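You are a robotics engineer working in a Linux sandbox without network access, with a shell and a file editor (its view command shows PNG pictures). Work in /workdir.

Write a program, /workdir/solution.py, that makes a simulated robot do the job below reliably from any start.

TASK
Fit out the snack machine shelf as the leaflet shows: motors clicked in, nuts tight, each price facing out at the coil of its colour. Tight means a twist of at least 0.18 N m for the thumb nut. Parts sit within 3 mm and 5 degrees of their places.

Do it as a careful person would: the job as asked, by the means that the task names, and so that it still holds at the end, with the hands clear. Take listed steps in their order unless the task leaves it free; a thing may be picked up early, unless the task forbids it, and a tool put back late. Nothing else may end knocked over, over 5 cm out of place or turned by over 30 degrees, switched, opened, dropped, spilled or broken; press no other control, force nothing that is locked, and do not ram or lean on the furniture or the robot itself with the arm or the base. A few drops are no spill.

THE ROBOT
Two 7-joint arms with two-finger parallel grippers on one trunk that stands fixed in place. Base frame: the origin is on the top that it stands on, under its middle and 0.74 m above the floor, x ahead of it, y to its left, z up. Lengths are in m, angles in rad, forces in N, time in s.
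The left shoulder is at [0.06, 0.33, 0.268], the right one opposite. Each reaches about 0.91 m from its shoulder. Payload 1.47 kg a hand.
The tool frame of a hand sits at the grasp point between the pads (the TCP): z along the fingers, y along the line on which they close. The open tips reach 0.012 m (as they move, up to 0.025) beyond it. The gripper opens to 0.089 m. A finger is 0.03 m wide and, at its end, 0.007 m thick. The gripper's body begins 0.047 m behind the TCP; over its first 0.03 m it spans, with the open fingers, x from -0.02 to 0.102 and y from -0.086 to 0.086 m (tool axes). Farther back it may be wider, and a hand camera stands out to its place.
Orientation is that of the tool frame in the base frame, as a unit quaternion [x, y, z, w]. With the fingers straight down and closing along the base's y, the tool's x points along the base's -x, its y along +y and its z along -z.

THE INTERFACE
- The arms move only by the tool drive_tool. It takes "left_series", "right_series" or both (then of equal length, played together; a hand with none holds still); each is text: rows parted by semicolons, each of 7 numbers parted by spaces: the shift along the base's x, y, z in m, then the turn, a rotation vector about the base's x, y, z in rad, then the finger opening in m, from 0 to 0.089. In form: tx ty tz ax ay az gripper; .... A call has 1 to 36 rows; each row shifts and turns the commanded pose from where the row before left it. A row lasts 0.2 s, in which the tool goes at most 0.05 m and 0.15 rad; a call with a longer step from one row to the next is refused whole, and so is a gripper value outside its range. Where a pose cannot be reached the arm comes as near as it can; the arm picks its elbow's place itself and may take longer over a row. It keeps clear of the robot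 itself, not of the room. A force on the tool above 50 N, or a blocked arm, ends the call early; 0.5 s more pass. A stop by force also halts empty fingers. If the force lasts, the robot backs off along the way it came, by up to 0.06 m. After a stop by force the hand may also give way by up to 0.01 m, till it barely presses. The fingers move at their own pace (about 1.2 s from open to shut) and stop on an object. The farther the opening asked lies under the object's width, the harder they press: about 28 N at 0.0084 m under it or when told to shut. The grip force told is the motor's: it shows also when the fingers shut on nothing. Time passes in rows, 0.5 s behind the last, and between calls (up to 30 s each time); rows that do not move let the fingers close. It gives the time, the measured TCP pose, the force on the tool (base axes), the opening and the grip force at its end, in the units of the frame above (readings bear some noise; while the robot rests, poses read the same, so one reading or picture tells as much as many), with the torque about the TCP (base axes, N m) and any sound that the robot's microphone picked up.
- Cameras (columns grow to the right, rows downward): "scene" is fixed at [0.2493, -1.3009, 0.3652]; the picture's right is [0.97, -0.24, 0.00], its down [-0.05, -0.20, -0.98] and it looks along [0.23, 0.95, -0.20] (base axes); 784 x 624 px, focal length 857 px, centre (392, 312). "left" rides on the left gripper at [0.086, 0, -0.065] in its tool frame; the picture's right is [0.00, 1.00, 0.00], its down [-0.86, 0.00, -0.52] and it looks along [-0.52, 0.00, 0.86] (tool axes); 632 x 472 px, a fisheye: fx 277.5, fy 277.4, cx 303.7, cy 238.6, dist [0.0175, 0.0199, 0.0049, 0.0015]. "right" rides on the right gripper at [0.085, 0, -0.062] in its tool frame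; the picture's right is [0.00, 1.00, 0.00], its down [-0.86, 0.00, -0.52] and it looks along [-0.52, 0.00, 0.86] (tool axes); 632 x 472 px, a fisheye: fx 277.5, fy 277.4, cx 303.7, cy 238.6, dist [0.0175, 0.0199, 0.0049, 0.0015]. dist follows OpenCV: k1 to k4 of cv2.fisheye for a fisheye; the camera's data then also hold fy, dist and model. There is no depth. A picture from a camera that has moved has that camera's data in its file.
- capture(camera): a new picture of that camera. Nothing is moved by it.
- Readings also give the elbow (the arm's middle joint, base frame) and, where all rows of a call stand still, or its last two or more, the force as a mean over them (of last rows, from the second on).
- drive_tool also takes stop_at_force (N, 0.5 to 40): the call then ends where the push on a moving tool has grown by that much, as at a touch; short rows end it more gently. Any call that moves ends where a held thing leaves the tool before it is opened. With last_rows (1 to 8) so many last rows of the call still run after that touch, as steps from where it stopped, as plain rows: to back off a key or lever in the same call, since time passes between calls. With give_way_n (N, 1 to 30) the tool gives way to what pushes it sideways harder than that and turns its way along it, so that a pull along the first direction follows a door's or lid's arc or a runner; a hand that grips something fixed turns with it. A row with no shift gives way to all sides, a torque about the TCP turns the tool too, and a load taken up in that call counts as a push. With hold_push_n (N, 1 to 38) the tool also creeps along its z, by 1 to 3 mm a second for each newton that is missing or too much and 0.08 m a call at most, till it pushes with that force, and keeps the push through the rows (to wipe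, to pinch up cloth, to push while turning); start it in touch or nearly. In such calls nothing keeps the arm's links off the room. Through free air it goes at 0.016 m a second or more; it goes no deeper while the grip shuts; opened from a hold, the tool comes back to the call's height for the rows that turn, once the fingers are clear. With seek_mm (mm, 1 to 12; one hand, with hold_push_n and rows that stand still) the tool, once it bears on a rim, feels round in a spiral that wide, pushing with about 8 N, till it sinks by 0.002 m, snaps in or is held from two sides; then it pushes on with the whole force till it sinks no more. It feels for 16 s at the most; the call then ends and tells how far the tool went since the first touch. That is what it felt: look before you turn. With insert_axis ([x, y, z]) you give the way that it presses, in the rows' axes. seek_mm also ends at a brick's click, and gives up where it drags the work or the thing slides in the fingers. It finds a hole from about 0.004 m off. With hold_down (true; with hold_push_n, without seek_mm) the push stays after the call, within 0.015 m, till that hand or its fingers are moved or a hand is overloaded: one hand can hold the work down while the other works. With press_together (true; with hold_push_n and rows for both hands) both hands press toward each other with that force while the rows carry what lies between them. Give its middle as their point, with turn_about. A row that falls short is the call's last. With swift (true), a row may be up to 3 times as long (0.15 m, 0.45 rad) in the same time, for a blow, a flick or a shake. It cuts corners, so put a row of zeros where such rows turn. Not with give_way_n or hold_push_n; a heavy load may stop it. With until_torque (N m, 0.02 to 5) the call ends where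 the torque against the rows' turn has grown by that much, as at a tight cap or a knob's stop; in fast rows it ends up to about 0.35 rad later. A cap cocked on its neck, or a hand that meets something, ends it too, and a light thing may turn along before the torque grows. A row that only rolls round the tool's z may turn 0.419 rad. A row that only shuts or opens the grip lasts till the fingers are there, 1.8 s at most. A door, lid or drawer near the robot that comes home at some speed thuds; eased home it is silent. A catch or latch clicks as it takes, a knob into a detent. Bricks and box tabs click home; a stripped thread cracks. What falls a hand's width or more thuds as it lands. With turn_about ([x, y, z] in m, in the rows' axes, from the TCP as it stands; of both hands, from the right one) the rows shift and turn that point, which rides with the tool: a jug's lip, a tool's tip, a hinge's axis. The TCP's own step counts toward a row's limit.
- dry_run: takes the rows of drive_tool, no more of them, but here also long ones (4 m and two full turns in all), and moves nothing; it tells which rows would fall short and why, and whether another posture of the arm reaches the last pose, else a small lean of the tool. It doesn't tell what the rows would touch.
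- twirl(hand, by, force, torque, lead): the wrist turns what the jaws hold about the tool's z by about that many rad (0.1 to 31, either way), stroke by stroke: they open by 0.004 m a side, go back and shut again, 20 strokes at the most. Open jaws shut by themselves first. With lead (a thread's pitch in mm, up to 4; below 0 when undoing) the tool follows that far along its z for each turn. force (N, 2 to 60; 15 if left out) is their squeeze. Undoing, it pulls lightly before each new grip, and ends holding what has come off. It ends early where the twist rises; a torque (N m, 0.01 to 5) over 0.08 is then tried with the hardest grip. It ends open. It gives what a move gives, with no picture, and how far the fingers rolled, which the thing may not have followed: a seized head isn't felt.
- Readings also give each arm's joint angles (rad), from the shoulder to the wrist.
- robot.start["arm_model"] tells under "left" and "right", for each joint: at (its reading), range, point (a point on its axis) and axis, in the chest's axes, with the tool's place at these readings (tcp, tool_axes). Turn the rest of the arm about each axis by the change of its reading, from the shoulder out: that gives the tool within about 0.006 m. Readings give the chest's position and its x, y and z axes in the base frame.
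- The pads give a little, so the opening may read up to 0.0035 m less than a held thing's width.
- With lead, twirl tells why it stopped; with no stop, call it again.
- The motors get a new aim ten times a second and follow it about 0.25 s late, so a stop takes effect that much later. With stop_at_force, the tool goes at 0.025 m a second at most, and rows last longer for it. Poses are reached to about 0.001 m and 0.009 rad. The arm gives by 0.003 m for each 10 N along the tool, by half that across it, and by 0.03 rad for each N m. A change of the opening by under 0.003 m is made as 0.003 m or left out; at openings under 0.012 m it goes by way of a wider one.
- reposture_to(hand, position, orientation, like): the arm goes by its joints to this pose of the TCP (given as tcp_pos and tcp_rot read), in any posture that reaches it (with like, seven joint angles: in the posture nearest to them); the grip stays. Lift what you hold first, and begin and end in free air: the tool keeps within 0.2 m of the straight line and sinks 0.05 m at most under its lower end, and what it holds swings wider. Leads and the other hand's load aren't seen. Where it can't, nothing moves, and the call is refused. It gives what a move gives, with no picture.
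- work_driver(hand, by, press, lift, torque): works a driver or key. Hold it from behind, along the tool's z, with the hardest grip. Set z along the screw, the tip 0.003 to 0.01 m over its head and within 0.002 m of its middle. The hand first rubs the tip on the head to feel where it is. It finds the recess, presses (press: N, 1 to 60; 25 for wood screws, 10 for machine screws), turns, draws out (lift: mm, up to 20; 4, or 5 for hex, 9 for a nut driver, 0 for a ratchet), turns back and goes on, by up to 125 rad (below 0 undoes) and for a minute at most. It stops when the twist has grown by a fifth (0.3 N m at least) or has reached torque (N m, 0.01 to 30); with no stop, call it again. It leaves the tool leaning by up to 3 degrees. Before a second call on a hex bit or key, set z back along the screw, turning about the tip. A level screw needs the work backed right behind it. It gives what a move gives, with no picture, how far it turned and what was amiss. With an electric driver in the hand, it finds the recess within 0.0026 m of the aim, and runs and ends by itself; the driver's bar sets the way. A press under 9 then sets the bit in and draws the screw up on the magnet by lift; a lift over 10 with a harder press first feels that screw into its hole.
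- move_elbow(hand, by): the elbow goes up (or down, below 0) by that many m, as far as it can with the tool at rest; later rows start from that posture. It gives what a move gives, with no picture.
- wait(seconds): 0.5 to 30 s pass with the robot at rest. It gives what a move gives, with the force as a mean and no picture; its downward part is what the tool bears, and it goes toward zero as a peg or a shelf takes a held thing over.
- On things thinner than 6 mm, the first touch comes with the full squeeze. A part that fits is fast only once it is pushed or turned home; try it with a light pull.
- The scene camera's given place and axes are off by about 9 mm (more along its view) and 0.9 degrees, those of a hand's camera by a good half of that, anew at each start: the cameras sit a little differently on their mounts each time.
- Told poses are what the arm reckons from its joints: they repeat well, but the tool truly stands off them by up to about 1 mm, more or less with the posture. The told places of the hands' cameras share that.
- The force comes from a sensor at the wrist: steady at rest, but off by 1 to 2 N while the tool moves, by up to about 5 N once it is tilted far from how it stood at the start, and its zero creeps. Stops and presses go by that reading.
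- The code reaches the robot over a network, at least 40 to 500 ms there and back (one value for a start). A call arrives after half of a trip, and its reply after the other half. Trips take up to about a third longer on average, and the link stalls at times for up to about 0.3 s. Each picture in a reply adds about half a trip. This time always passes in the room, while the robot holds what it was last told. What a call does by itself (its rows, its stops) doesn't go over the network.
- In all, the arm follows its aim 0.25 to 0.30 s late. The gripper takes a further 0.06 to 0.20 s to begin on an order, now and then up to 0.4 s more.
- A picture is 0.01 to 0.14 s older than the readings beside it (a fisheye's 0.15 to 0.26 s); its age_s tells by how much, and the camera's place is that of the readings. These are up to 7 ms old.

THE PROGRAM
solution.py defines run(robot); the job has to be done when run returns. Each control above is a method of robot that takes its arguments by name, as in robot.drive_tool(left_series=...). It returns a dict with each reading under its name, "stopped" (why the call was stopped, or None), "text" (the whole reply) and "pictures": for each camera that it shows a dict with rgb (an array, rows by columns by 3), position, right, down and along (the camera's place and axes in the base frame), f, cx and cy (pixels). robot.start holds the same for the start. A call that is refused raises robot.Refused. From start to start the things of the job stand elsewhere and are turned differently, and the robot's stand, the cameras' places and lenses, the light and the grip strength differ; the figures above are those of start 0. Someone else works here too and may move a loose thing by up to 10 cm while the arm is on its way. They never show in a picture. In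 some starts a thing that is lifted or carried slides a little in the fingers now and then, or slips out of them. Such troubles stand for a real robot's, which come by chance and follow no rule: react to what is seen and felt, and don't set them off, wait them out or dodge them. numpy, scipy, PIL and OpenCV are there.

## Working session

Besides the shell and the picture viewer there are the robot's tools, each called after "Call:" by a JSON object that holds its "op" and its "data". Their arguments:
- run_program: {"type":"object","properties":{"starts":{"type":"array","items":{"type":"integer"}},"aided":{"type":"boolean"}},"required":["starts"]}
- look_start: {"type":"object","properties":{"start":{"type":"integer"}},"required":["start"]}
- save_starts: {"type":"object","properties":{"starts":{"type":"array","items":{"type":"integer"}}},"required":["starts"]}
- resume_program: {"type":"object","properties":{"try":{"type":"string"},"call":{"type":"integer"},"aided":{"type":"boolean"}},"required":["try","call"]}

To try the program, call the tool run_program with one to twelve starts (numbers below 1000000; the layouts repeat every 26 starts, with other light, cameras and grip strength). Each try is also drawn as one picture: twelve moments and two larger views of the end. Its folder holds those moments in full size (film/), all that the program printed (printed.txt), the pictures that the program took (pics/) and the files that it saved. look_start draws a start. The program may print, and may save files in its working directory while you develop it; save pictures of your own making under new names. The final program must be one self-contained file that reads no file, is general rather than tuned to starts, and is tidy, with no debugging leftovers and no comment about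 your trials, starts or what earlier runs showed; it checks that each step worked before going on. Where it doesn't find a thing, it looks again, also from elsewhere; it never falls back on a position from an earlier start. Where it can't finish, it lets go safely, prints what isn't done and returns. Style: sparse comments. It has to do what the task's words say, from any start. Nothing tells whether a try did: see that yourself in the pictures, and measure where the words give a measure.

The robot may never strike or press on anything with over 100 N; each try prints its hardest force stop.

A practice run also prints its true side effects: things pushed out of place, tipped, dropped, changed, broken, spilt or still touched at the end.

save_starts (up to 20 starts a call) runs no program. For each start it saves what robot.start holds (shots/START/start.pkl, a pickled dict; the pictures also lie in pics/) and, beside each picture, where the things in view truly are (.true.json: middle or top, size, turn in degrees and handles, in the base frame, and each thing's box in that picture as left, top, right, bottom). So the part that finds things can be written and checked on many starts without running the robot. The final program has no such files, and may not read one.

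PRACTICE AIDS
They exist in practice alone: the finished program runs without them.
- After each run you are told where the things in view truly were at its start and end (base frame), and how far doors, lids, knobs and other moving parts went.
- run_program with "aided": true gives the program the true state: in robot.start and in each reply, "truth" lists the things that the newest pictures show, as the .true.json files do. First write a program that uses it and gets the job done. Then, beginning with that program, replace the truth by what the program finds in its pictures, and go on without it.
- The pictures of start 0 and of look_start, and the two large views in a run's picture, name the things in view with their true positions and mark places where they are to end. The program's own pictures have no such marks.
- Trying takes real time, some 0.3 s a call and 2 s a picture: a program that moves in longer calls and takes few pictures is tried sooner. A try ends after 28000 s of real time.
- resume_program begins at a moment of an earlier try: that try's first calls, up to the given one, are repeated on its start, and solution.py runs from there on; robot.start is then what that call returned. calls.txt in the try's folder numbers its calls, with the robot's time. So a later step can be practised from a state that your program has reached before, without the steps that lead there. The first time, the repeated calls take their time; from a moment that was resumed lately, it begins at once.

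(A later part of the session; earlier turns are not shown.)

View /workdir/v/a.png

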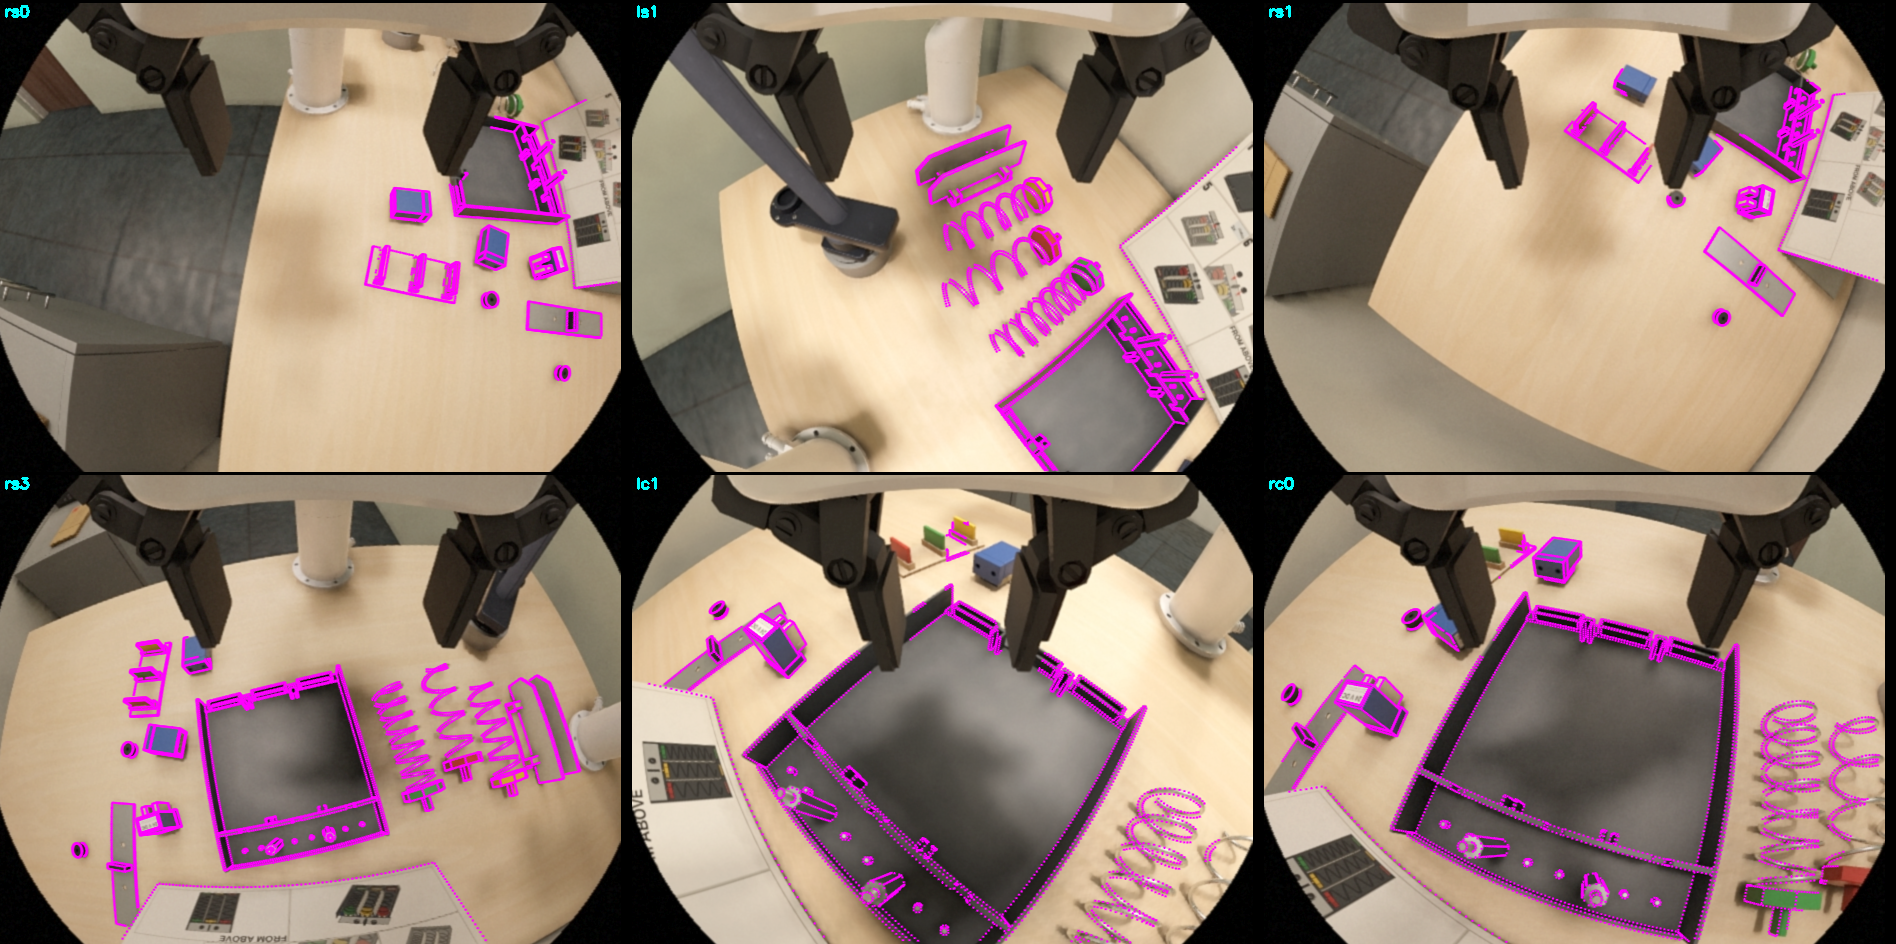

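```bash
cd /workdir && ls -la . src dev && wc -l src/*.py && cat src/a_math.py src/b_shape.py src/c_kin.py
```

```text
.:
total 72
drwxr-xr-x 10 agent agent  4096 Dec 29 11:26 .
drwxr-xr-x 22 root  root   4096 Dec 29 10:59 ..
drwxr-xr-x  2 agent agent  4096 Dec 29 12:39 __pycache__
drwxr-xr-x  2 agent agent  4096 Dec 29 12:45 dev
drwxr-xr-x  2 agent agent  4096 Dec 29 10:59 pics
drwxr-xr-x 28 agent agent  4096 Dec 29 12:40 runs
drwxr-xr-x 28 agent agent  4096 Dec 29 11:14 shots
-rw-r--r--  1 agent agent 32761 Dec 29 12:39 solution.py
drwxr-xr-x  2 agent agent  4096 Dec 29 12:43 src
drwxr-xr-x  3 agent agent  4096 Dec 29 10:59 start0
drwxr-xr-x  2 agent agent  4096 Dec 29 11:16 v

dev:
total 22204
drwxr-xr-x  2 agent agent     4096 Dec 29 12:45 .
drwxr-xr-x 10 agent agent     4096 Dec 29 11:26 ..
-rw-r--r--  1 agent agent     2008 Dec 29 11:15 base.py
-rwxr-xr-x  1 agent agent       83 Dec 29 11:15 build.sh
-rw-r--r--  1 agent agent      602 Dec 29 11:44 coilT.pkl
-rw-r--r--  1 agent agent 22549434 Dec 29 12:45 colours.pkl
-rw-r--r--  1 agent agent      959 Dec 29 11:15 e1.py
-rw-r--r--  1 agent agent     1413 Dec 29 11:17 e2.py
-rw-r--r--  1 agent agent     1623 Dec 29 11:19 e3.py
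-rw-r--r--  1 agent agent     2628 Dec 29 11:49 e4.py
-rw-r--r--  1 agent agent     1712 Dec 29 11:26 e4r.py
-rw-r--r--  1 agent agent     1802 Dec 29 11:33 e5r.py
-rw-r--r--  1 agent agent      637 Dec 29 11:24 kin0.py
-rw-r--r--  1 agent agent     1151 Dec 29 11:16 lf.py
-rw-r--r--  1 agent agent      825 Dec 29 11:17 lf2.py
-rw-r--r--  1 agent agent     3217 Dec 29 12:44 lib.py
-rw-r--r--  1 agent agent      477 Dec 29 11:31 m1.pkl
-rw-r--r--  1 agent agent      688 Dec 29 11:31 m1.py
-rw-r--r--  1 agent agent      767 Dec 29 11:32 m2.pkl
-rw-r--r--  1 agent agent     1437 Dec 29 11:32 m2.py
-rw-r--r--  1 agent agent     1776 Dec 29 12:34 m3.pkl
-rw-r--r--  1 agent agent     2435 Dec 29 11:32 m3.py
-rw-r--r--  1 agent agent     3152 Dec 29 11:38 m4.py
-rw-r--r--  1 agent agent     1178 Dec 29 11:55 m5.py
-rw-r--r--  1 agent agent     1699 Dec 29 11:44 m6.py
-rw-r--r--  1 agent agent     1314 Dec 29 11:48 m7.py
-rw-r--r--  1 agent agent     1954 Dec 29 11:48 m8.py
-rw-r--r--  1 agent agent     1201 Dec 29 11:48 m9.py
-rw-r--r--  1 agent agent     8567 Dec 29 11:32 meas.py
-rw-r--r--  1 agent agent      707 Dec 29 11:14 mont.py
-rw-r--r--  1 agent agent     1844 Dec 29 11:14 ov.py
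-rw-r--r--  1 agent agent      528 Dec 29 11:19 pk.py
-rw-r--r--  1 agent agent      133 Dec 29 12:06 pr.sh
-rw-r--r--  1 agent agent      948 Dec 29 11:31 rect.py
-rw-r--r--  1 agent agent     3041 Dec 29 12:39 s1.py
-rw-r--r--  1 agent agent     1384 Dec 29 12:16 sc.py
-rw-r--r--  1 agent agent     1187 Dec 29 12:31 t1.py
-rw-r--r--  1 agent agent      576 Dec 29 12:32 t2.py
-rw-r--r--  1 agent agent     1150 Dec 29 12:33 t3.py
-rw-r--r--  1 agent agent     1556 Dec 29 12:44 v1.py
-rw-r--r--  1 agent agent     2209 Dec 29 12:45 v2.py
-rw-r--r--  1 agent agent     1510 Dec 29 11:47 x0.py
-rw-r--r--  1 agent agent     3086 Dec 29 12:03 x1.py
-rw-r--r--  1 agent agent      922 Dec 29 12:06 x2.py

src:
total 64
drwxr-xr-x  2 agent agent  4096 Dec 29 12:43 .
drwxr-xr-x 10 agent agent  4096 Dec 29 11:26 ..
-rw-r--r--  1 agent agent  1608 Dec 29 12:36 a_math.py
-rw-r--r--  1 agent agent  5085 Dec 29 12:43 b_shape.py
-rw-r--r--  1 agent agent  2876 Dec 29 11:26 c_kin.py
-rw-r--r--  1 agent agent  9923 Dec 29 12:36 d_parts.py
-rw-r--r--  1 agent agent 10364 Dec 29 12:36 e_arm.py
-rw-r--r--  1 agent agent 13301 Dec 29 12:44 f_view.py
   74 src/a_math.py
   98 src/b_shape.py
   62 src/c_kin.py
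  184 src/d_parts.py
  213 src/e_arm.py
  253 src/f_view.py
  884 total
"""Fit out the snack machine shelf: dividers, motors, coils, cover, thumb nuts, price tags."""
import itertools

import cv2
import numpy as np
from scipy.spatial import ConvexHull, cKDTree
from scipy.spatial.transform import Rotation

MM = 0.001
X, Y, Z = np.eye(3)


# ---------------------------------------------------------------- frames

def frame(rotation=np.eye(3), origin=(0, 0, 0)):
    T = np.eye(4)
    T[:3, :3] = rotation
    T[:3, 3] = origin
    return T


def shift(x=0.0, y=0.0, z=0.0):
    return frame(origin=(x, y, z))


def turn(axis, angle):
    return frame(Rotation.from_rotvec(np.asarray(axis, float) * angle).as_matrix())


def twist(v):
    return frame(Rotation.from_rotvec(v[3:]).as_matrix(), v[:3])


def untwist(T):
    return np.r_[T[:3, 3], Rotation.from_matrix(T[:3, :3]).as_rotvec()]


def inv(T):
    return frame(T[:3, :3].T, -T[:3, :3].T @ T[:3, 3])


def carry(T, points):
    return np.asarray(points, float) @ T[:3, :3].T + T[:3, 3]


def moved(T, by):
    return shift(*by) @ T


def unit(v):
    v = np.asarray(v, float)
    return v / np.maximum(np.linalg.norm(v, axis=-1, keepdims=True), 1e-12)


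def norm(v):
    return np.linalg.norm(v, axis=-1)


def wrap(angle):
    return (angle + np.pi) % (2 * np.pi) - np.pi


def heading(T):
    return np.arctan2(T[1, 0], T[0, 0])


def planar(x, y, yaw):
    return shift(x, y) @ turn(Z, yaw)


def hanging(position, yaw, lean=0.0):
    """Tool pose with the fingers down; the camera is on the side that yaw points to and rises with lean."""
    return shift(*position) @ turn(Z, yaw) @ turn(X, np.pi) @ turn(Y, lean)


# ---------------------------------------------------------------- shapes

class Solid:
    """A convex body, given by its corners in mm."""

    def __init__(self, corners, colour):
        self.corners, self.colour = np.array(corners, float) * MM, colour
        hull = ConvexHull(self.corners)
        self.triangles, self.normals = self.corners[hull.simplices], hull.equations[:, :3]
        first = np.unique(np.round(hull.equations, 6) + 0.0, axis=0, return_index=True)[1]
        self.planes = hull.equations[np.sort(first)]
        on = np.abs(self.corners @ self.planes[:, :3].T + self.planes[:, 3]) < 1e-7
        self.edges = [(*np.flatnonzero(on[:, i] & on[:, j])[:2], i, j)
                      for i, j in itertools.combinations(range(len(self.planes)), 2)
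                      if (on[:, i] & on[:, j]).sum() > 1]
        self.outline = np.vstack([np.linspace(self.corners[a], self.corners[b], 6) for a, b, _, _ in self.edges])


def box(xs, ys, zs, colour):
    return Solid(list(itertools.product(xs, ys, zs)), colour)


def prism(outline, axis, span, colour):
    return Solid([np.insert(np.array(p, float), axis, s) for s in span for p in outline], colour)


def ring(radius, count, centre=(0, 0), phase=0.0):
    angles = (np.arange(count) + phase) * 2 * np.pi / count
    return np.c_[np.cos(angles), np.sin(angles)] * radius + centre


class Shape:
    """Convex solids and a wire, sampled along their edges and over their faces."""

    def __init__(self, solids, step=3.0, wire=None, wire_radius=0.0):
        self.solids, self.step = solids, step * MM
        self.corners = np.vstack([s.corners for s in solids])
        self.planes = np.vstack([s.planes for s in solids])
        self.starts = np.cumsum([0] + [len(s.planes) for s in solids[:-1]])
        self.sample_edges(step * MM)
        self.sample_faces(2 * step * MM)
        self.wire = np.zeros((0, 3)) if wire is None else wire * MM
        self.wire_radius = wire_radius * MM
        self.cloud = np.vstack([self.corners, self.points, self.patches, self.wire])
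        self.middle = (self.cloud.min(0) + self.cloud.max(0)) / 2
        self.radius = norm(self.cloud - self.middle).max()

    def sample_edges(self, step):
        rows, offset = [], 0
        for s in self.solids:
            for a, b, i, j in s.edges:
                length = norm(s.corners[a] - s.corners[b])
                count = int(round(length / step)) or int(length > 0.9 * MM)
                rows += [[a + offset, b + offset, (k + 0.5) / count, *s.planes[i, :3], *s.planes[j, :3]]
                         for k in range(count)]
            offset += len(s.corners)
        rows = np.array(rows)
        a, b = self.corners[rows[:, 0].astype(int)], self.corners[rows[:, 1].astype(int)]
        points, n1, n2 = a + (b - a) * rows[:, 2:3], rows[:, 3:6], rows[:, 6:9]
        bend = (n1 * n2).sum(1, keepdims=True)
        out1, out2, e = unit(n2 - bend * n1), unit(n1 - bend * n2), 0.05 * MM
        flush = [self.inside(points + e * (out - n)) & ~self.inside(points + e * (out + n))
                 for out, n in ((out1, n1), (out2, n2))]
        buried = self.inside(points + e * (n1 - out1)) & self.inside(points + e * (n2 - out2))
        keep = ~(flush[0] | flush[1] | buried)
        self.rows, self.points, self.tangents = rows[keep, :3], points[keep], unit(b - a)[keep]
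        self.sides, self.sharp = np.stack([n1, n2], 1)[keep], bend[keep, 0] < 0.8

    def sample_faces(self, step):
        random, found = np.random.default_rng(0), []
        for s in self.solids:
            sides = s.triangles[:, 1:] - s.triangles[:, :1]
            areas = norm(np.cross(sides[:, 0], sides[:, 1])) / 2
            count = int(areas.sum() / step ** 2) + 1
            pick = np.searchsorted(np.cumsum(areas), (np.arange(count) + 0.5) / count * areas.sum())
            points = np.einsum('nk,nkd->nd', random.dirichlet((1, 1, 1), count), s.triangles[pick])
            found.append(np.c_[points, s.normals[pick], np.full(count, s.colour)])
        found = np.vstack(found)
        found = found[~self.inside(found[:, :3] + 0.05 * MM * found[:, 3:6])]
        self.patches, self.patch_normals, self.patch_colours = found[:, :3], found[:, 3:6], found[:, 6].astype(int)

    def gap(self, points):
        """A lower bound of the distance from each point to the solids; negative inside."""
        heights = points @ self.planes[:, :3].T + self.planes[:, 3]
        return np.maximum.reduceat(heights, self.starts, axis=1).min(1)

    def inside(self, points):
        return self.gap(points) < 0

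    def hides(self, eye, points, grown=-0.06 * MM):
        near = self.planes[:, :3] @ eye + self.planes[:, 3] - grown
        far = points @ self.planes[:, :3].T + self.planes[:, 3] - grown
        cut = near / np.where(np.abs(near - far) < 1e-12, 1e-12, near - far)
        enter = np.where(near > 0, np.where(far > 0, 2.0, cut), 0.0)
        leave = np.where((near <= 0) & (far > 0), cut, 1.0)
        return (np.maximum.reduceat(enter, self.starts, axis=1) < np.minimum.reduceat(leave, self.starts, axis=1)).any(1)


# ---------------------------------------------------------------- arm kinematics

def spin(axis, angles):
    K = np.cross(np.eye(3), axis)
    return np.eye(3) + np.sin(angles)[:, None, None] * K + (1 - np.cos(angles))[:, None, None] * (K @ K)


class Chain:
    def __init__(self, model, chest):
        self.at = np.array(model['at'])
        self.range = np.array(model['range'])
        self.points = carry(chest, model['point'])
        self.axes = unit(model['axis']) @ chest[:3, :3].T
        self.tool = chest @ frame(Rotation.from_matrix(np.array(model['tool_axes']).T).as_matrix(), model['tcp'])
        self.shoulder = self.points[0]
        self.sense = np.sign(self.axes[0, 2])

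    def forward(self, q):
        q = np.atleast_2d(q) - self.at
        R, t = np.tile(np.eye(3), (len(q), 1, 1)), np.zeros((len(q), 3))
        points, axes = [], []
        for i in range(7):
            points.append(R @ self.points[i] + t)
            axes.append(R @ self.axes[i])
            R = R @ spin(self.axes[i], q[:, i])
            t = points[-1] - R @ self.points[i]
        T = np.tile(np.eye(4), (len(q), 1, 1))
        T[:, :3, :3] = R @ self.tool[:3, :3]
        T[:, :3, 3] = R @ self.tool[:3, 3] + t
        return T, np.stack(points, 1), np.stack(axes, 1)

    def settle(self, goals, q, rounds=30):
        """Newton steps toward the goals with the elbow's swing (third joint) held."""
        q, free = np.array(q, float), [0, 1, 3, 4, 5, 6]
        for _ in range(rounds):
            T, points, axes = self.forward(q)
            swing = Rotation.from_matrix(goals[:, :3, :3] @ T[:, :3, :3].transpose(0, 2, 1)).as_rotvec()
            error = np.c_[goals[:, :3, 3] - T[:, :3, 3], 0.2 * swing]
            miss = norm(error)
            if miss.max() < 1e-5:
                break
            J = np.concatenate([np.cross(axes, T[:, None, :3, 3] - points), 0.2 * axes], 2)[:, free]
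            step = np.linalg.solve(J @ J.transpose(0, 2, 1) + 1e-4 * np.eye(6), J @ error[..., None])[..., 0]
            q[:, free] += step / np.maximum(1, np.abs(step).max(1, keepdims=True) / 0.4)
        return q, miss < 5e-4

    def seeds(self, goals, swing, wrist):
        reach = goals[:, :3, 3] - 0.2 * goals[:, :3, 2] - self.shoulder
        azimuth = np.arctan2(reach[:, 1], reach[:, 0])
        far = np.clip(np.hypot(reach[:, 0], reach[:, 1]), 0.2, 0.75)
        q = np.zeros((len(goals), 7))
        q[:, 0] = self.sense * azimuth - swing * 0.8
        q[:, 1], q[:, 2], q[:, 3] = 2.6 * far - 1.15, swing, 3.4 - 2.6 * far
        q[:, 4], q[:, 5] = wrist, 1.0
        rest = self.forward(q)[0][:, :3, :3].transpose(0, 2, 1) @ goals[:, :3, :3]
        q[:, 6] = self.sense * np.arctan2(rest[:, 1, 0] - rest[:, 0, 1], rest[:, 0, 0] + rest[:, 1, 1])
        return q

    def room(self, q):
        return np.minimum(q - self.range[:, 0], self.range[:, 1] - q)
```

```bash
cd /workdir && cat src/d_parts.py src/e_arm.py
```

```text
# ---------------------------------------------------------------- the parts (mm)

WOOD, DARK, BLACK, GREY, STEEL, WHITE, BLUE, RED, YELLOW, GREEN = range(10)
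LANES = {RED: -72, YELLOW: 0, GREEN: 72}
TURNS = {RED: 4, YELLOW: 5, GREEN: 7}
NAMES = {RED: 'red', YELLOW: 'yellow', GREEN: 'green'}
FLOOR, STUD_Y, POST_TOP, POCKET_Y = 5.8, 101.9, 63.5, -120.4


def tip(opening):
    """How far the finger tips reach beyond the TCP."""
    return (np.sqrt(55 ** 2 - (opening / MM / 2 - 9) ** 2) - 30.5) * MM


def hand_boxes(opening):
    o, t = opening / MM / 2, tip(opening) / MM
    finger = [((-15.6, 15.6), (o, o + 7), (t - 39, t)), ((-7.7, 7.7), (o, o + 14), (t - 39, t - 7.3)),
              ((-17, 17), (max(o - 16, 0), o + 22), (-50, t - 37)), ((-12, 12), (0, o + 36), (-60, min(t - 50, -36)))]
    body = [((-22, 22), (-64 - 0.55 * o, 64 + 0.55 * o), (-82, -45)), ((-42, 42), (-55, 55), (-160, -75)),
            ((20, 105), (-19, 19), (-135, -44)), ((-66, -20), (-26, 26), (-135, -86))]
    return np.array(finger + [(x, (-y[1], -y[0]), z) for x, y, z in finger] + body) * MM


def finger_shape(opening):
    o, t = opening / MM / 2, tip(opening) / MM
    plate = [(s * x, z) for s in (1, -1) for x, z in ((13.6, t), (15.6, t - 2), (15.6, t - 39))]
    return Shape([solid for s in (1, -1) for solid in (
        prism(plate, 1, (s * (o + 0.2), s * (o + 7)), BLACK),
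        box((-7.7, 7.7), (s * (o + 7), s * (o + 13.9)), (t - 39, t - 7.3), BLACK))], 2.0)


class Grasp:
    def __init__(self, pose, width, gapes, cost, firm):
        self.pose, self.width, self.gapes, self.cost, self.firm = pose, width * MM, np.array(gapes) * MM, cost, firm


def pinches(point, across, toward, leans, width, depth, spares=(20, 12, 7), cost=0.0, firm=False, sides=(0,)):
    """Grasps that close along across at a point, their tips depth beyond it. Firm ones may fit the part."""
    found = []
    for lean, sense, side in itertools.product(np.radians(leans), (1, -1), sides):
        axes = np.c_[np.cross(sense * across, toward), sense * across, toward]
        pose = shift(*np.array(point) * MM) @ turn(across, lean) @ frame(axes)
        found.append(Grasp(pose @ shift(side * MM, 0, depth * MM - tip(width * MM)), width,
                           [min(width + s, 88) for s in spares], cost + abs(side) / 20 + firm * 2 * abs(lean), firm))
    return found


def resting(shape, down):
    T = frame(Rotation.align_vectors([-Z], [down])[0].as_matrix())
    return moved(T, (0, 0, -carry(T, shape.corners)[:, 2].min()))


class Kind:
    """A shape with the ways it can lie and be held. The rise takes it clear of its seat."""

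    def __init__(self, name, colour, shape, downs=(-Z,), grasps=(), twins=(0.0,), rise=0.0):
        self.name, self.colour, self.shape, self.grasps, self.rise = name, colour, shape, list(grasps), rise * MM
        self.rests = [resting(shape, np.array(down, float)) for down in downs]
        self.twins = [turn(Z, angle) for angle in twins]
        self.hull = shape.cloud[ConvexHull(shape.cloud).vertices]
        self.bounds = np.stack([shape.cloud.min(0), shape.cloud.max(0)], 1)


def shelf_kind():
    solids = [box((-108.2, 108.2), (-126, 123), (0, FLOOR), DARK), box((-108.2, 108.2), (123, 126), (0, 17), DARK),
              box((-108.2, 108.2), (-126, -114.4), (FLOOR, 9.1), DARK),
              box((-108.2, 108.2), (71.9, 75.9), (FLOOR, 23.2), DARK)]
    solids += [box(xs, (71.9, 75.9), (23.2, 37.2), DARK) for xs in ((-108.2, -78), (-66, -6), (6, 66), (78, 108.2))]
    for s in (1, -1):
        solids.append(box((s * 108.2, s * 111), (-126, 123), (0, 37), DARK))
        for x in LANES.values():
            edge = POCKET_Y + s * 5.8
            solids += [
                prism(ring(2.8, 8, (x + s * 12, 103.8)), 2, (FLOOR, 13), STEEL),
                prism([(x + s * u, z) for u, z in ((26.5, 9.1), (26.5, 20.2), (24.6, 20.2), (23.5, 17.7), (23.5, 9.1))],
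                      1, (-126, -114.4), DARK),
                prism([(edge - s * v, z) for v, z in ((0, 9.1), (0, 20.2), (1.8, 20.2), (2.9, 17.7), (2.9, 9.1))],
                      0, (x - 26.5, x + 26.5), DARK)]
        for x, ys in itertools.product((-36, 36), ((-110.45, -102.4), (64, 71.9))):
            cheek = ((5.35, FLOOR), (5.35, 29.1), (3.8, 29.1), (2.46, 25.4), (2.46, FLOOR))
            solids.append(prism([(x + s * u, z) for u, z in cheek], 1, ys, DARK))
        solids += [prism(ring(7, 6, (s * 36, STUD_Y), 0.5), 2, (FLOOR, POST_TOP), STEEL),
                   prism(ring(2.8, 12, (s * 36, STUD_Y)), 2, (POST_TOP, 76), STEEL),
                   box((s * 30.65, s * 41.35), (-114.1, -110.45), (FLOOR, 29.1), DARK)]
    return Kind('shelf', DARK, Shape(solids))


def divider_kind():
    outline = [(-90.25, 0), (-90.25, 35.5), (-66.25, 56), (90.25, 56), (90.25, 0)]
    grasps = []
    for y in (0, -25, 25, -50, 50, 70):
        grasps += pinches((0, y, 45), X, -Z, (0, -15, 15, -30, 30), 4, 11, cost=abs(y) / 25, firm=True)
    for y in (0, -25, 25):
        grasps += pinches((0, y, 28), Z, X, (0, 180), 56, 1.5, cost=abs(y) / 50)
    return Kind('divider', GREY, Shape([prism(outline, 0, (-2, 2), GREY)]), (-Z, X, -X), grasps, rise=26)


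def motor_kind():
    solids = [box((-20, 20), (-15, 12), (0, 11), BLUE), box((-19.8, 19.8), (-11.8, 11.8), (11, 56.8), BLUE),
              box((-17, 17), (-9, 9), (56.8, 57.1), WHITE), box((-14, 14), (-27, -11.8), (11, 19), WHITE)]
    solids += [prism([(s * x, z) for x, z in ((14, 19), (14, 44), (5.9, 44), (4.4, 41), (4.4, 19))],
                     1, (-27, -11.8), WHITE) for s in (1, -1)]
    around = range(0, 360, 15)
    grasps = pinches((0, 0, 51), Y, -Z, (0,), 24, 5.5, firm=True)
    grasps += pinches((0, 0, 30), X, -Z, around, 40, 8, (24, 14, 8))
    grasps += pinches((0, 0, 44), X, -Z, around, 40, 8, (24, 14, 8), cost=0.6)
    grasps += pinches((0, -7.5, 28), Y, -Z, around, 39, 4, (24, 14, 8), cost=0.8)
    grasps += pinches((0, 0, 28.5), Z, X, range(0, 360, 30), 57, 6, cost=1.0)
    return Kind('motor', BLUE, Shape(solids, 2.0), (-Z, -Y, Y, X, -X, Z), grasps, rise=14)


def coil_kind(colour):
    pitch = 160 / TURNS[colour]

    def wire(t):
        angle = 2 * np.pi * (t + 0.75)
        return np.stack([25.5 * np.cos(angle), -4 - pitch * t, 27.2 + 25.5 * np.sin(angle)], -1)

    solids = [prism(ring(29.39, 8, (0, 27.2), 0.5), 1, (-6, 6), colour), box((-4, 4), (6, 28), (22.2, 32.2), colour)]
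    grasps = []
    for t in np.arange(0.5, TURNS[colour], 1 / 24):
        point = wire(t)
        inward = unit(np.array([0, point[1], 27.2]) - point)
        if abs(point[1] + 58) < 34:
            across = unit(np.cross(wire(t + 1e-3) - wire(t - 1e-3), inward))
            firm = inward[2] < -0.85
            cost = abs(point[1] + 58) / 15 + firm * 3 * abs(inward[0])
            grasps += pinches(point, across, inward, (0,), 4, 6.5, (min(pitch - 14.5, 14), 6), cost, firm)
    helix = wire(np.linspace(0.1, TURNS[colour], 44 * TURNS[colour]))
    downs = [(np.sin(a), 0, -np.cos(a)) for a in np.arange(8) * np.pi / 4]
    return Kind(NAMES[colour] + ' coil', colour, Shape(solids, 2.5, helix, 2.0), downs, grasps, rise=30)


def cover_kind():
    solids = [box((-104, 104), (-24, 24), (0, 2.6), STEEL), box((-4, 4), (-18, 18), (2.6, 21), BLACK)]
    grasps = pinches((0, 0, 13), X, -Z, (0,), 8, 8, firm=True) + pinches((0, 0, 16), X, -Z, (-20, 20), 8, 6, firm=True)
    for x in (-25, 25):
        grasps += pinches((x, 0, 1.3), Y, Z, (0, 180), 48, 1, cost=1.0)
    return Kind('cover', STEEL, Shape(solids), (-Z, (0.19, 0, 1), (0, 0.7, 1)), grasps, (0, np.pi), rise=16)


def nut_kind():
    solids = [prism(ring(12.2, 24), 2, (4, 16), BLACK), prism(ring(8, 16), 2, (0, 4), BLACK)]
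    grasps = []
    for angle in np.radians(range(0, 180, 30)):
        across = np.array([np.cos(angle), np.sin(angle), 0])
        grasps += pinches((0, 0, 11), across, -Z, (0,), 24, 4, firm=True)
        grasps += pinches((0, 0, 10), across, -Z, (30, 60, 120, 150, 210, 240, 300, 330), 24, 3, sides=(-9, 9))
    return Kind('thumb nut', BLACK, Shape(solids, 2.0), (-Z, Z, X), grasps, np.arange(12) * np.pi / 6, rise=8)


def tag_kind(colour):
    solids = [box((-23, 23), (-2.4, 2.4), (0, 32), colour), box((-18, 18), (-2.6, -2.4), (14, 29), WHITE)]
    grasps = pinches((0, 0, 25), Y, -Z, (0,), 4.8, 6, firm=True)
    grasps += pinches((0, 0, 27), Y, -Z, (-20, 20), 4.8, 5, firm=True)
    grasps += pinches((0, 0, 8), X, Y, (0, 180), 46, 1.9) + pinches((0, 0, 16), Z, Y, (0, 180), 32, 1.9, cost=1.0)
    return Kind(NAMES[colour] + ' price tag', colour, Shape(solids, 2.0), (-Z, -Y, Y), grasps, rise=13)


SHELF, DIVIDER, MOTOR, COVER, NUT = shelf_kind(), divider_kind(), motor_kind(), cover_kind(), nut_kind()
COILS = {colour: coil_kind(colour) for colour in LANES}
TAGS = {colour: tag_kind(colour) for colour in LANES}
LEAFLET = Kind('leaflet', WHITE, Shape([prism([(-96.5, 0), (38.3, 264.6), (40.5, 263.5), (-94, 0)], 0, (-210, 210), WHITE)], 6.0))
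RACK = Kind('rack', WOOD, Shape([box((-42, 42), (-60, 60), (0, 4), WOOD)]
                                + [box((-42, 42), (y - 6, y + 6), (4, 22), WOOD) for y in (-50, 50)]))
HOLDER = Kind('holder', WOOD, Shape([box((-30, 30), (-72, 72), (0, 4), WOOD)]
                                    + [box((-26, 26), (y - 5.5, y + 5.5), (4, 15), WOOD) for y in (-55, 0, 55)]))
COLUMN = Kind('column', WHITE, Shape([prism(ring(68, 12), 2, (0, 200), WHITE)], 8.0))
MAST = Kind('mast', BLACK, Shape([prism(ring(48, 10), 2, (0, 60), BLACK), box((-100, 30), (-35, 35), (0, 130), BLACK),
                                  box((-100, -40), (-30, 30), (130, 700), BLACK)], 8.0))


class Thing:
    """A part at a pose in the base frame or, while an arm holds it, in that arm's tool frame."""

    def __init__(self, kind, pose):
        self.kind, self.pose = kind, pose
        self.arm = self.seat = None

    @property
    def middle(self):
        return carry(self.pose, self.kind.shape.middle)


# ---------------------------------------------------------------- arms

class Snag(Exception):
    """A step did not go as planned."""


BALL = np.array([unit(v) for v in itertools.product((-1, 0, 1), repeat=3) if any(v)])
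LINK_RADII = np.array([0.065, 0.065, 0.068, 0.06, 0.056, 0.056, 0.06, 0.058, 0.05])


def corners_of(boxes):
    return np.concatenate([boxes[:, [0, 1, 2], pick] for pick in itertools.product((0, 1), repeat=3)])


def box_gaps(boxes, points):
    return norm(np.maximum(np.abs(points[:, None] - boxes.mean(2)) - np.ptp(boxes, axis=2) / 2, 0))


def between(start, end, reach, swing=0.13):
    """Poses along a straight move, at most reach and swing apart."""
    step, roll = end[:3, 3] - start[:3, 3], untwist(end @ inv(start))[3:]
    count = int(max(1, np.ceil(norm(step) / reach), np.ceil(norm(roll) / swing)))
    return [frame(Rotation.from_rotvec(roll * s).as_matrix() @ start[:3, :3], start[:3, 3] + step * s)
            for s in np.arange(1, count + 1) / count]


class Surroundings:
    """What an arm has to keep clear of: points on things, the table top and the walls."""

    def __init__(self, points, floor, walls):
        self.points, self.floor, self.walls = points, floor, walls
        self.tree = cKDTree(points)

    def room_gap(self, points):
        return (self.walls[:, 2] - points[:, :2] @ self.walls[:, :2].T).min(initial=1.0)

    def boxes_gap(self, T, boxes):
        local = carry(inv(T), self.points)
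        local = local[((local > boxes[..., 0].min(0) - 0.03) & (local < boxes[..., 1].max(0) + 0.03)).all(1)]
        return box_gaps(boxes, local).min(initial=0.03)

    def hand_gap(self, T, opening, skim=0.0):
        """The hand's clearance; skim is added to its height over the table."""
        boxes = hand_boxes(opening)
        corners = carry(T, corners_of(boxes))
        gap = min(corners[:, 2].min() - self.floor + skim, self.room_gap(corners))
        return gap if gap < 0 else min(gap, self.boxes_gap(T, boxes))

    def load_gap(self, T, kind):
        hull = carry(T, kind.hull)
        return min(hull[:, 2].min() - self.floor, self.room_gap(hull), self.boxes_gap(T, kind.bounds[None]))

    def links_gap(self, centres):
        gaps = np.minimum(self.tree.query(centres, distance_upper_bound=0.2)[0], centres[..., 2] - self.floor)
        walls = (self.walls[:, 2] + 0.03 - centres[..., :2] @ self.walls[:, :2].T).min(-1, initial=1.0)
        return (np.minimum(gaps, walls) - LINK_RADII).min(-1)


class Arm:
    def __init__(self, robot, state, name):
        self.robot, self.state, self.name = robot, state, name
        self.chain = Chain(state['arm_model'][name], frame(np.array(state['chest axes']).T, state['chest position']))
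        self.aim, self.jaw, self.load = self.pose, min(self.read('opening'), 0.089), None

    def read(self, key):
        return np.array(self.state[f'{self.name}_{key}'], float)

    @property
    def pose(self):
        return frame(Rotation.from_quat(self.read('tcp_rot')).as_matrix(), self.read('tcp_pos'))

    @property
    def joints(self):
        return self.read('joint angles')

    def links(self, q):
        T, points, _ = self.chain.forward(q)
        shoulder, elbow, wrist, flange = points[:, 0], points[:, 3], points[:, 5], T[:, :3, 3] - 0.165 * T[:, :3, 2]
        return np.stack([shoulder + (points[:, 2] - shoulder) * s for s in (0.45, 0.8)]
                        + [elbow + (wrist - elbow) * s for s in (0, 0.25, 0.5, 0.75, 1)]
                        + [flange - 0.075 * T[:, :3, 2], flange], 1)

    def cloud(self, q=None):
        q = self.joints if q is None else q
        balls = self.links(q)[0][:, None] + LINK_RADII[:, None, None] * BALL
        boxes = hand_boxes(self.read('opening'))
        hand = boxes.mean(2)[:, None] + np.ptp(boxes, axis=2)[:, None] / 2 * np.sign(BALL)
        return np.vstack([balls.reshape(-1, 3), carry(self.chain.forward(q)[0][0], hand.reshape(-1, 3))])

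    def postures(self, goals):
        """The handiest joint angles for each tool pose and their cost, which is infinite out of reach."""
        goals = np.array(goals).reshape(-1, 4, 4)
        best, costs = np.zeros((len(goals), 7)), np.full(len(goals), np.inf)
        for swing, wrist in ((0, 0), (0, 1.3), (0, -1.3), (0.6, 0), (-0.6, 0), (1.1, 0.8), (-1.1, -0.8)):
            pending = np.flatnonzero(costs > 0.5 + 2 * abs(swing))
            if len(pending):
                q, found = self.chain.settle(goals[pending], self.chain.seeds(goals[pending], swing, wrist), 18)
                q[:, [0, 4, 6]] = wrap(q[:, [0, 4, 6]])
                cost = np.where(found, self.strain(q), np.inf)
                better = cost < costs[pending]
                best[pending[better]], costs[pending[better]] = q[better], cost[better]
        return best, costs

    def strain(self, q):
        room = self.chain.room(q)
        tight = np.maximum(1 - room / (0.3, 0.3, 0.3, 0.2, 0.5, 0.3, 0.55), 0)
        cost = (4 * (tight ** 2).sum(1) + 2 * np.abs(q[:, 2]) + 0.3 * q[:, 4] ** 2
                + 2 * np.exp(-(q[:, 5] / 0.25) ** 2) + 3 * np.maximum(q[:, 3] * -1 + 1.0, 0))
        return np.where(room.min(1) > 0.04, cost, np.inf)

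    def route(self, around, start, q0, goal, q1, opening, load=None):
        """The lowest clear way that rises, crosses over and comes down; load is a kind and its pose in the hand."""
        ends, level = np.array([start, goal]), max(start[2, 3], goal[2, 3])
        margin = 0.008 if load else 0.012
        for rise in (-1, 0, 0.012, 0.025, 0.04, 0.06, 0.09, 0.13, 0.18, 0.24, 0.3):
            tops = ends.copy()
            tops[:, 2, 3] = np.maximum(tops[:, 2, 3], level + rise)
            q, found = self.chain.settle(tops, np.array([q0, q1]))
            if not found.all() or self.chain.room(q).min() < 0:
                continue
            count = int(max(norm(tops[0, :3, 3] - tops[1, :3, 3]) / 0.015, np.abs(q[1] - q[0]).max() / 0.1)) + 3
            s = np.linspace(0, 1, count)
            joints = q[0] + s[:, None] * (q[1] - q[0])
            plain = self.chain.forward(joints)[0]
            for bulge in (0, -0.07, 0.07, -0.14) if load else (0,):
                poses, path = plain.copy(), joints
                if load:
                    poses[:, 2, 3] = np.interp(s, (0, 1), tops[:, 2, 3])
                    poses[:, :2, 3] += (bulge * np.sin(np.pi * s))[:, None] * unit(poses[:, :2, 3] - self.chain.shoulder[:2])
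                    path, found = self.chain.settle(poses, joints, 8)
                    if not found.all() or self.chain.room(path).min() < 0.02:
                        continue
                need = np.where(np.minimum(norm(poses[:, :3, 3] - start[:3, 3]), norm(poses[:, :3, 3] - goal[:3, 3])) < 0.004,
                                0.002, margin)
                order = np.argsort(np.arange(count) * 0.382 % 1)
                if around.links_gap(self.links(path)).min() > 0.005 and all(
                        around.hand_gap(poses[i], opening) > need[i]
                        and (not load or around.load_gap(poses[i] @ load[1], load[0]) > need[i]) for i in order):
                    return poses, q[1]
        return None

    def call(self, control, **arguments):
        self.state.update({'heard': None, **getattr(self.robot, control)(**arguments)})
        return self.state['stopped']

    def drive(self, poses, jaw=None, **options):
        """Plays tool poses as rows and tells why the call stopped, if it did."""
        self.jaw = self.jaw if jaw is None else jaw
        stopped = None
        for first in range(0, len(poses), 36):
            rows = []
            for T in poses[first:first + 36]:
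                rows.append([*(T[:3, 3] - self.aim[:3, 3]), *untwist(T @ inv(self.aim))[3:], self.jaw])
                self.aim = T
            series = '; '.join(' '.join(f'{v:.5f}' for v in row) for row in rows)
            stopped = self.call('drive_tool', **{self.name + '_series': series}, **options)
            if stopped:
                break
        self.catch_up(stopped or 'hold_push_n' in options)
        return stopped

    def catch_up(self, fully):
        lag = untwist(inv(self.aim) @ self.pose)
        fully = fully or norm(lag[:3]) > 0.0025 or norm(lag[3:]) > 0.03
        self.aim = self.pose if fully else self.aim @ twist(0.15 * lag)

    def follow(self, poses, jaw=None):
        stopped = self.drive(poses, jaw)
        miss = untwist(inv(poses[-1]) @ self.pose)
        if stopped or norm(miss[:3]) > 0.004 or norm(miss[3:]) > 0.04:
            raise Snag(stopped or 'the arm fell short')

    def glide(self, goal, reach=0.03, jaw=None):
        self.follow(between(self.aim, goal, reach), jaw)

    def set_jaw(self, opening):
        self.drive([self.aim], opening)

    def travel(self, around, goal, q, jaw=None):
        opening = self.read('opening') if jaw is None else max(jaw, self.read('opening'))
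        load = self.load and (self.load.kind, self.load.pose)
        found = self.route(around, self.aim, self.joints, goal, q, opening, load)
        if found is None:
            raise Snag('no clear way')
        poses, q_top = found
        if not load and np.abs(q - self.joints).max() > 0.35:
            if norm(poses[0][:3, 3] - self.aim[:3, 3]) > 0.003:
                self.glide(poses[0], 0.04)
            if self.reposture(poses[-1], q_top):
                if jaw is not None or norm(goal[:3, 3] - self.aim[:3, 3]) > 0.001:
                    self.glide(goal, 0.04, jaw)
                return
        way = between(self.aim, poses[0], 0.025) + [poses[0]]
        for ahead, T in zip(poses[2:], poses[1:]):
            step = untwist(inv(way[-1]) @ ahead)
            if norm(step[:3]) > 0.036 or norm(step[3:]) > 0.14:
                way += between(way[-1], T, 0.045, 0.145)
        way += between(way[-1], poses[-1], 0.045, 0.145) + [poses[-1]] + between(poses[-1], goal, 0.025)
        self.follow(way, jaw)

    def reposture(self, goal, q):
        try:
            stopped = self.call('reposture_to', hand=self.name, position=goal[:3, 3].tolist(), like=q.tolist(),
                                orientation=Rotation.from_matrix(goal[:3, :3]).as_quat().tolist())
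        except self.robot.Refused:
            return False
        self.aim = goal
        self.catch_up(stopped)
        if stopped:
            raise Snag(stopped)
        return True
```

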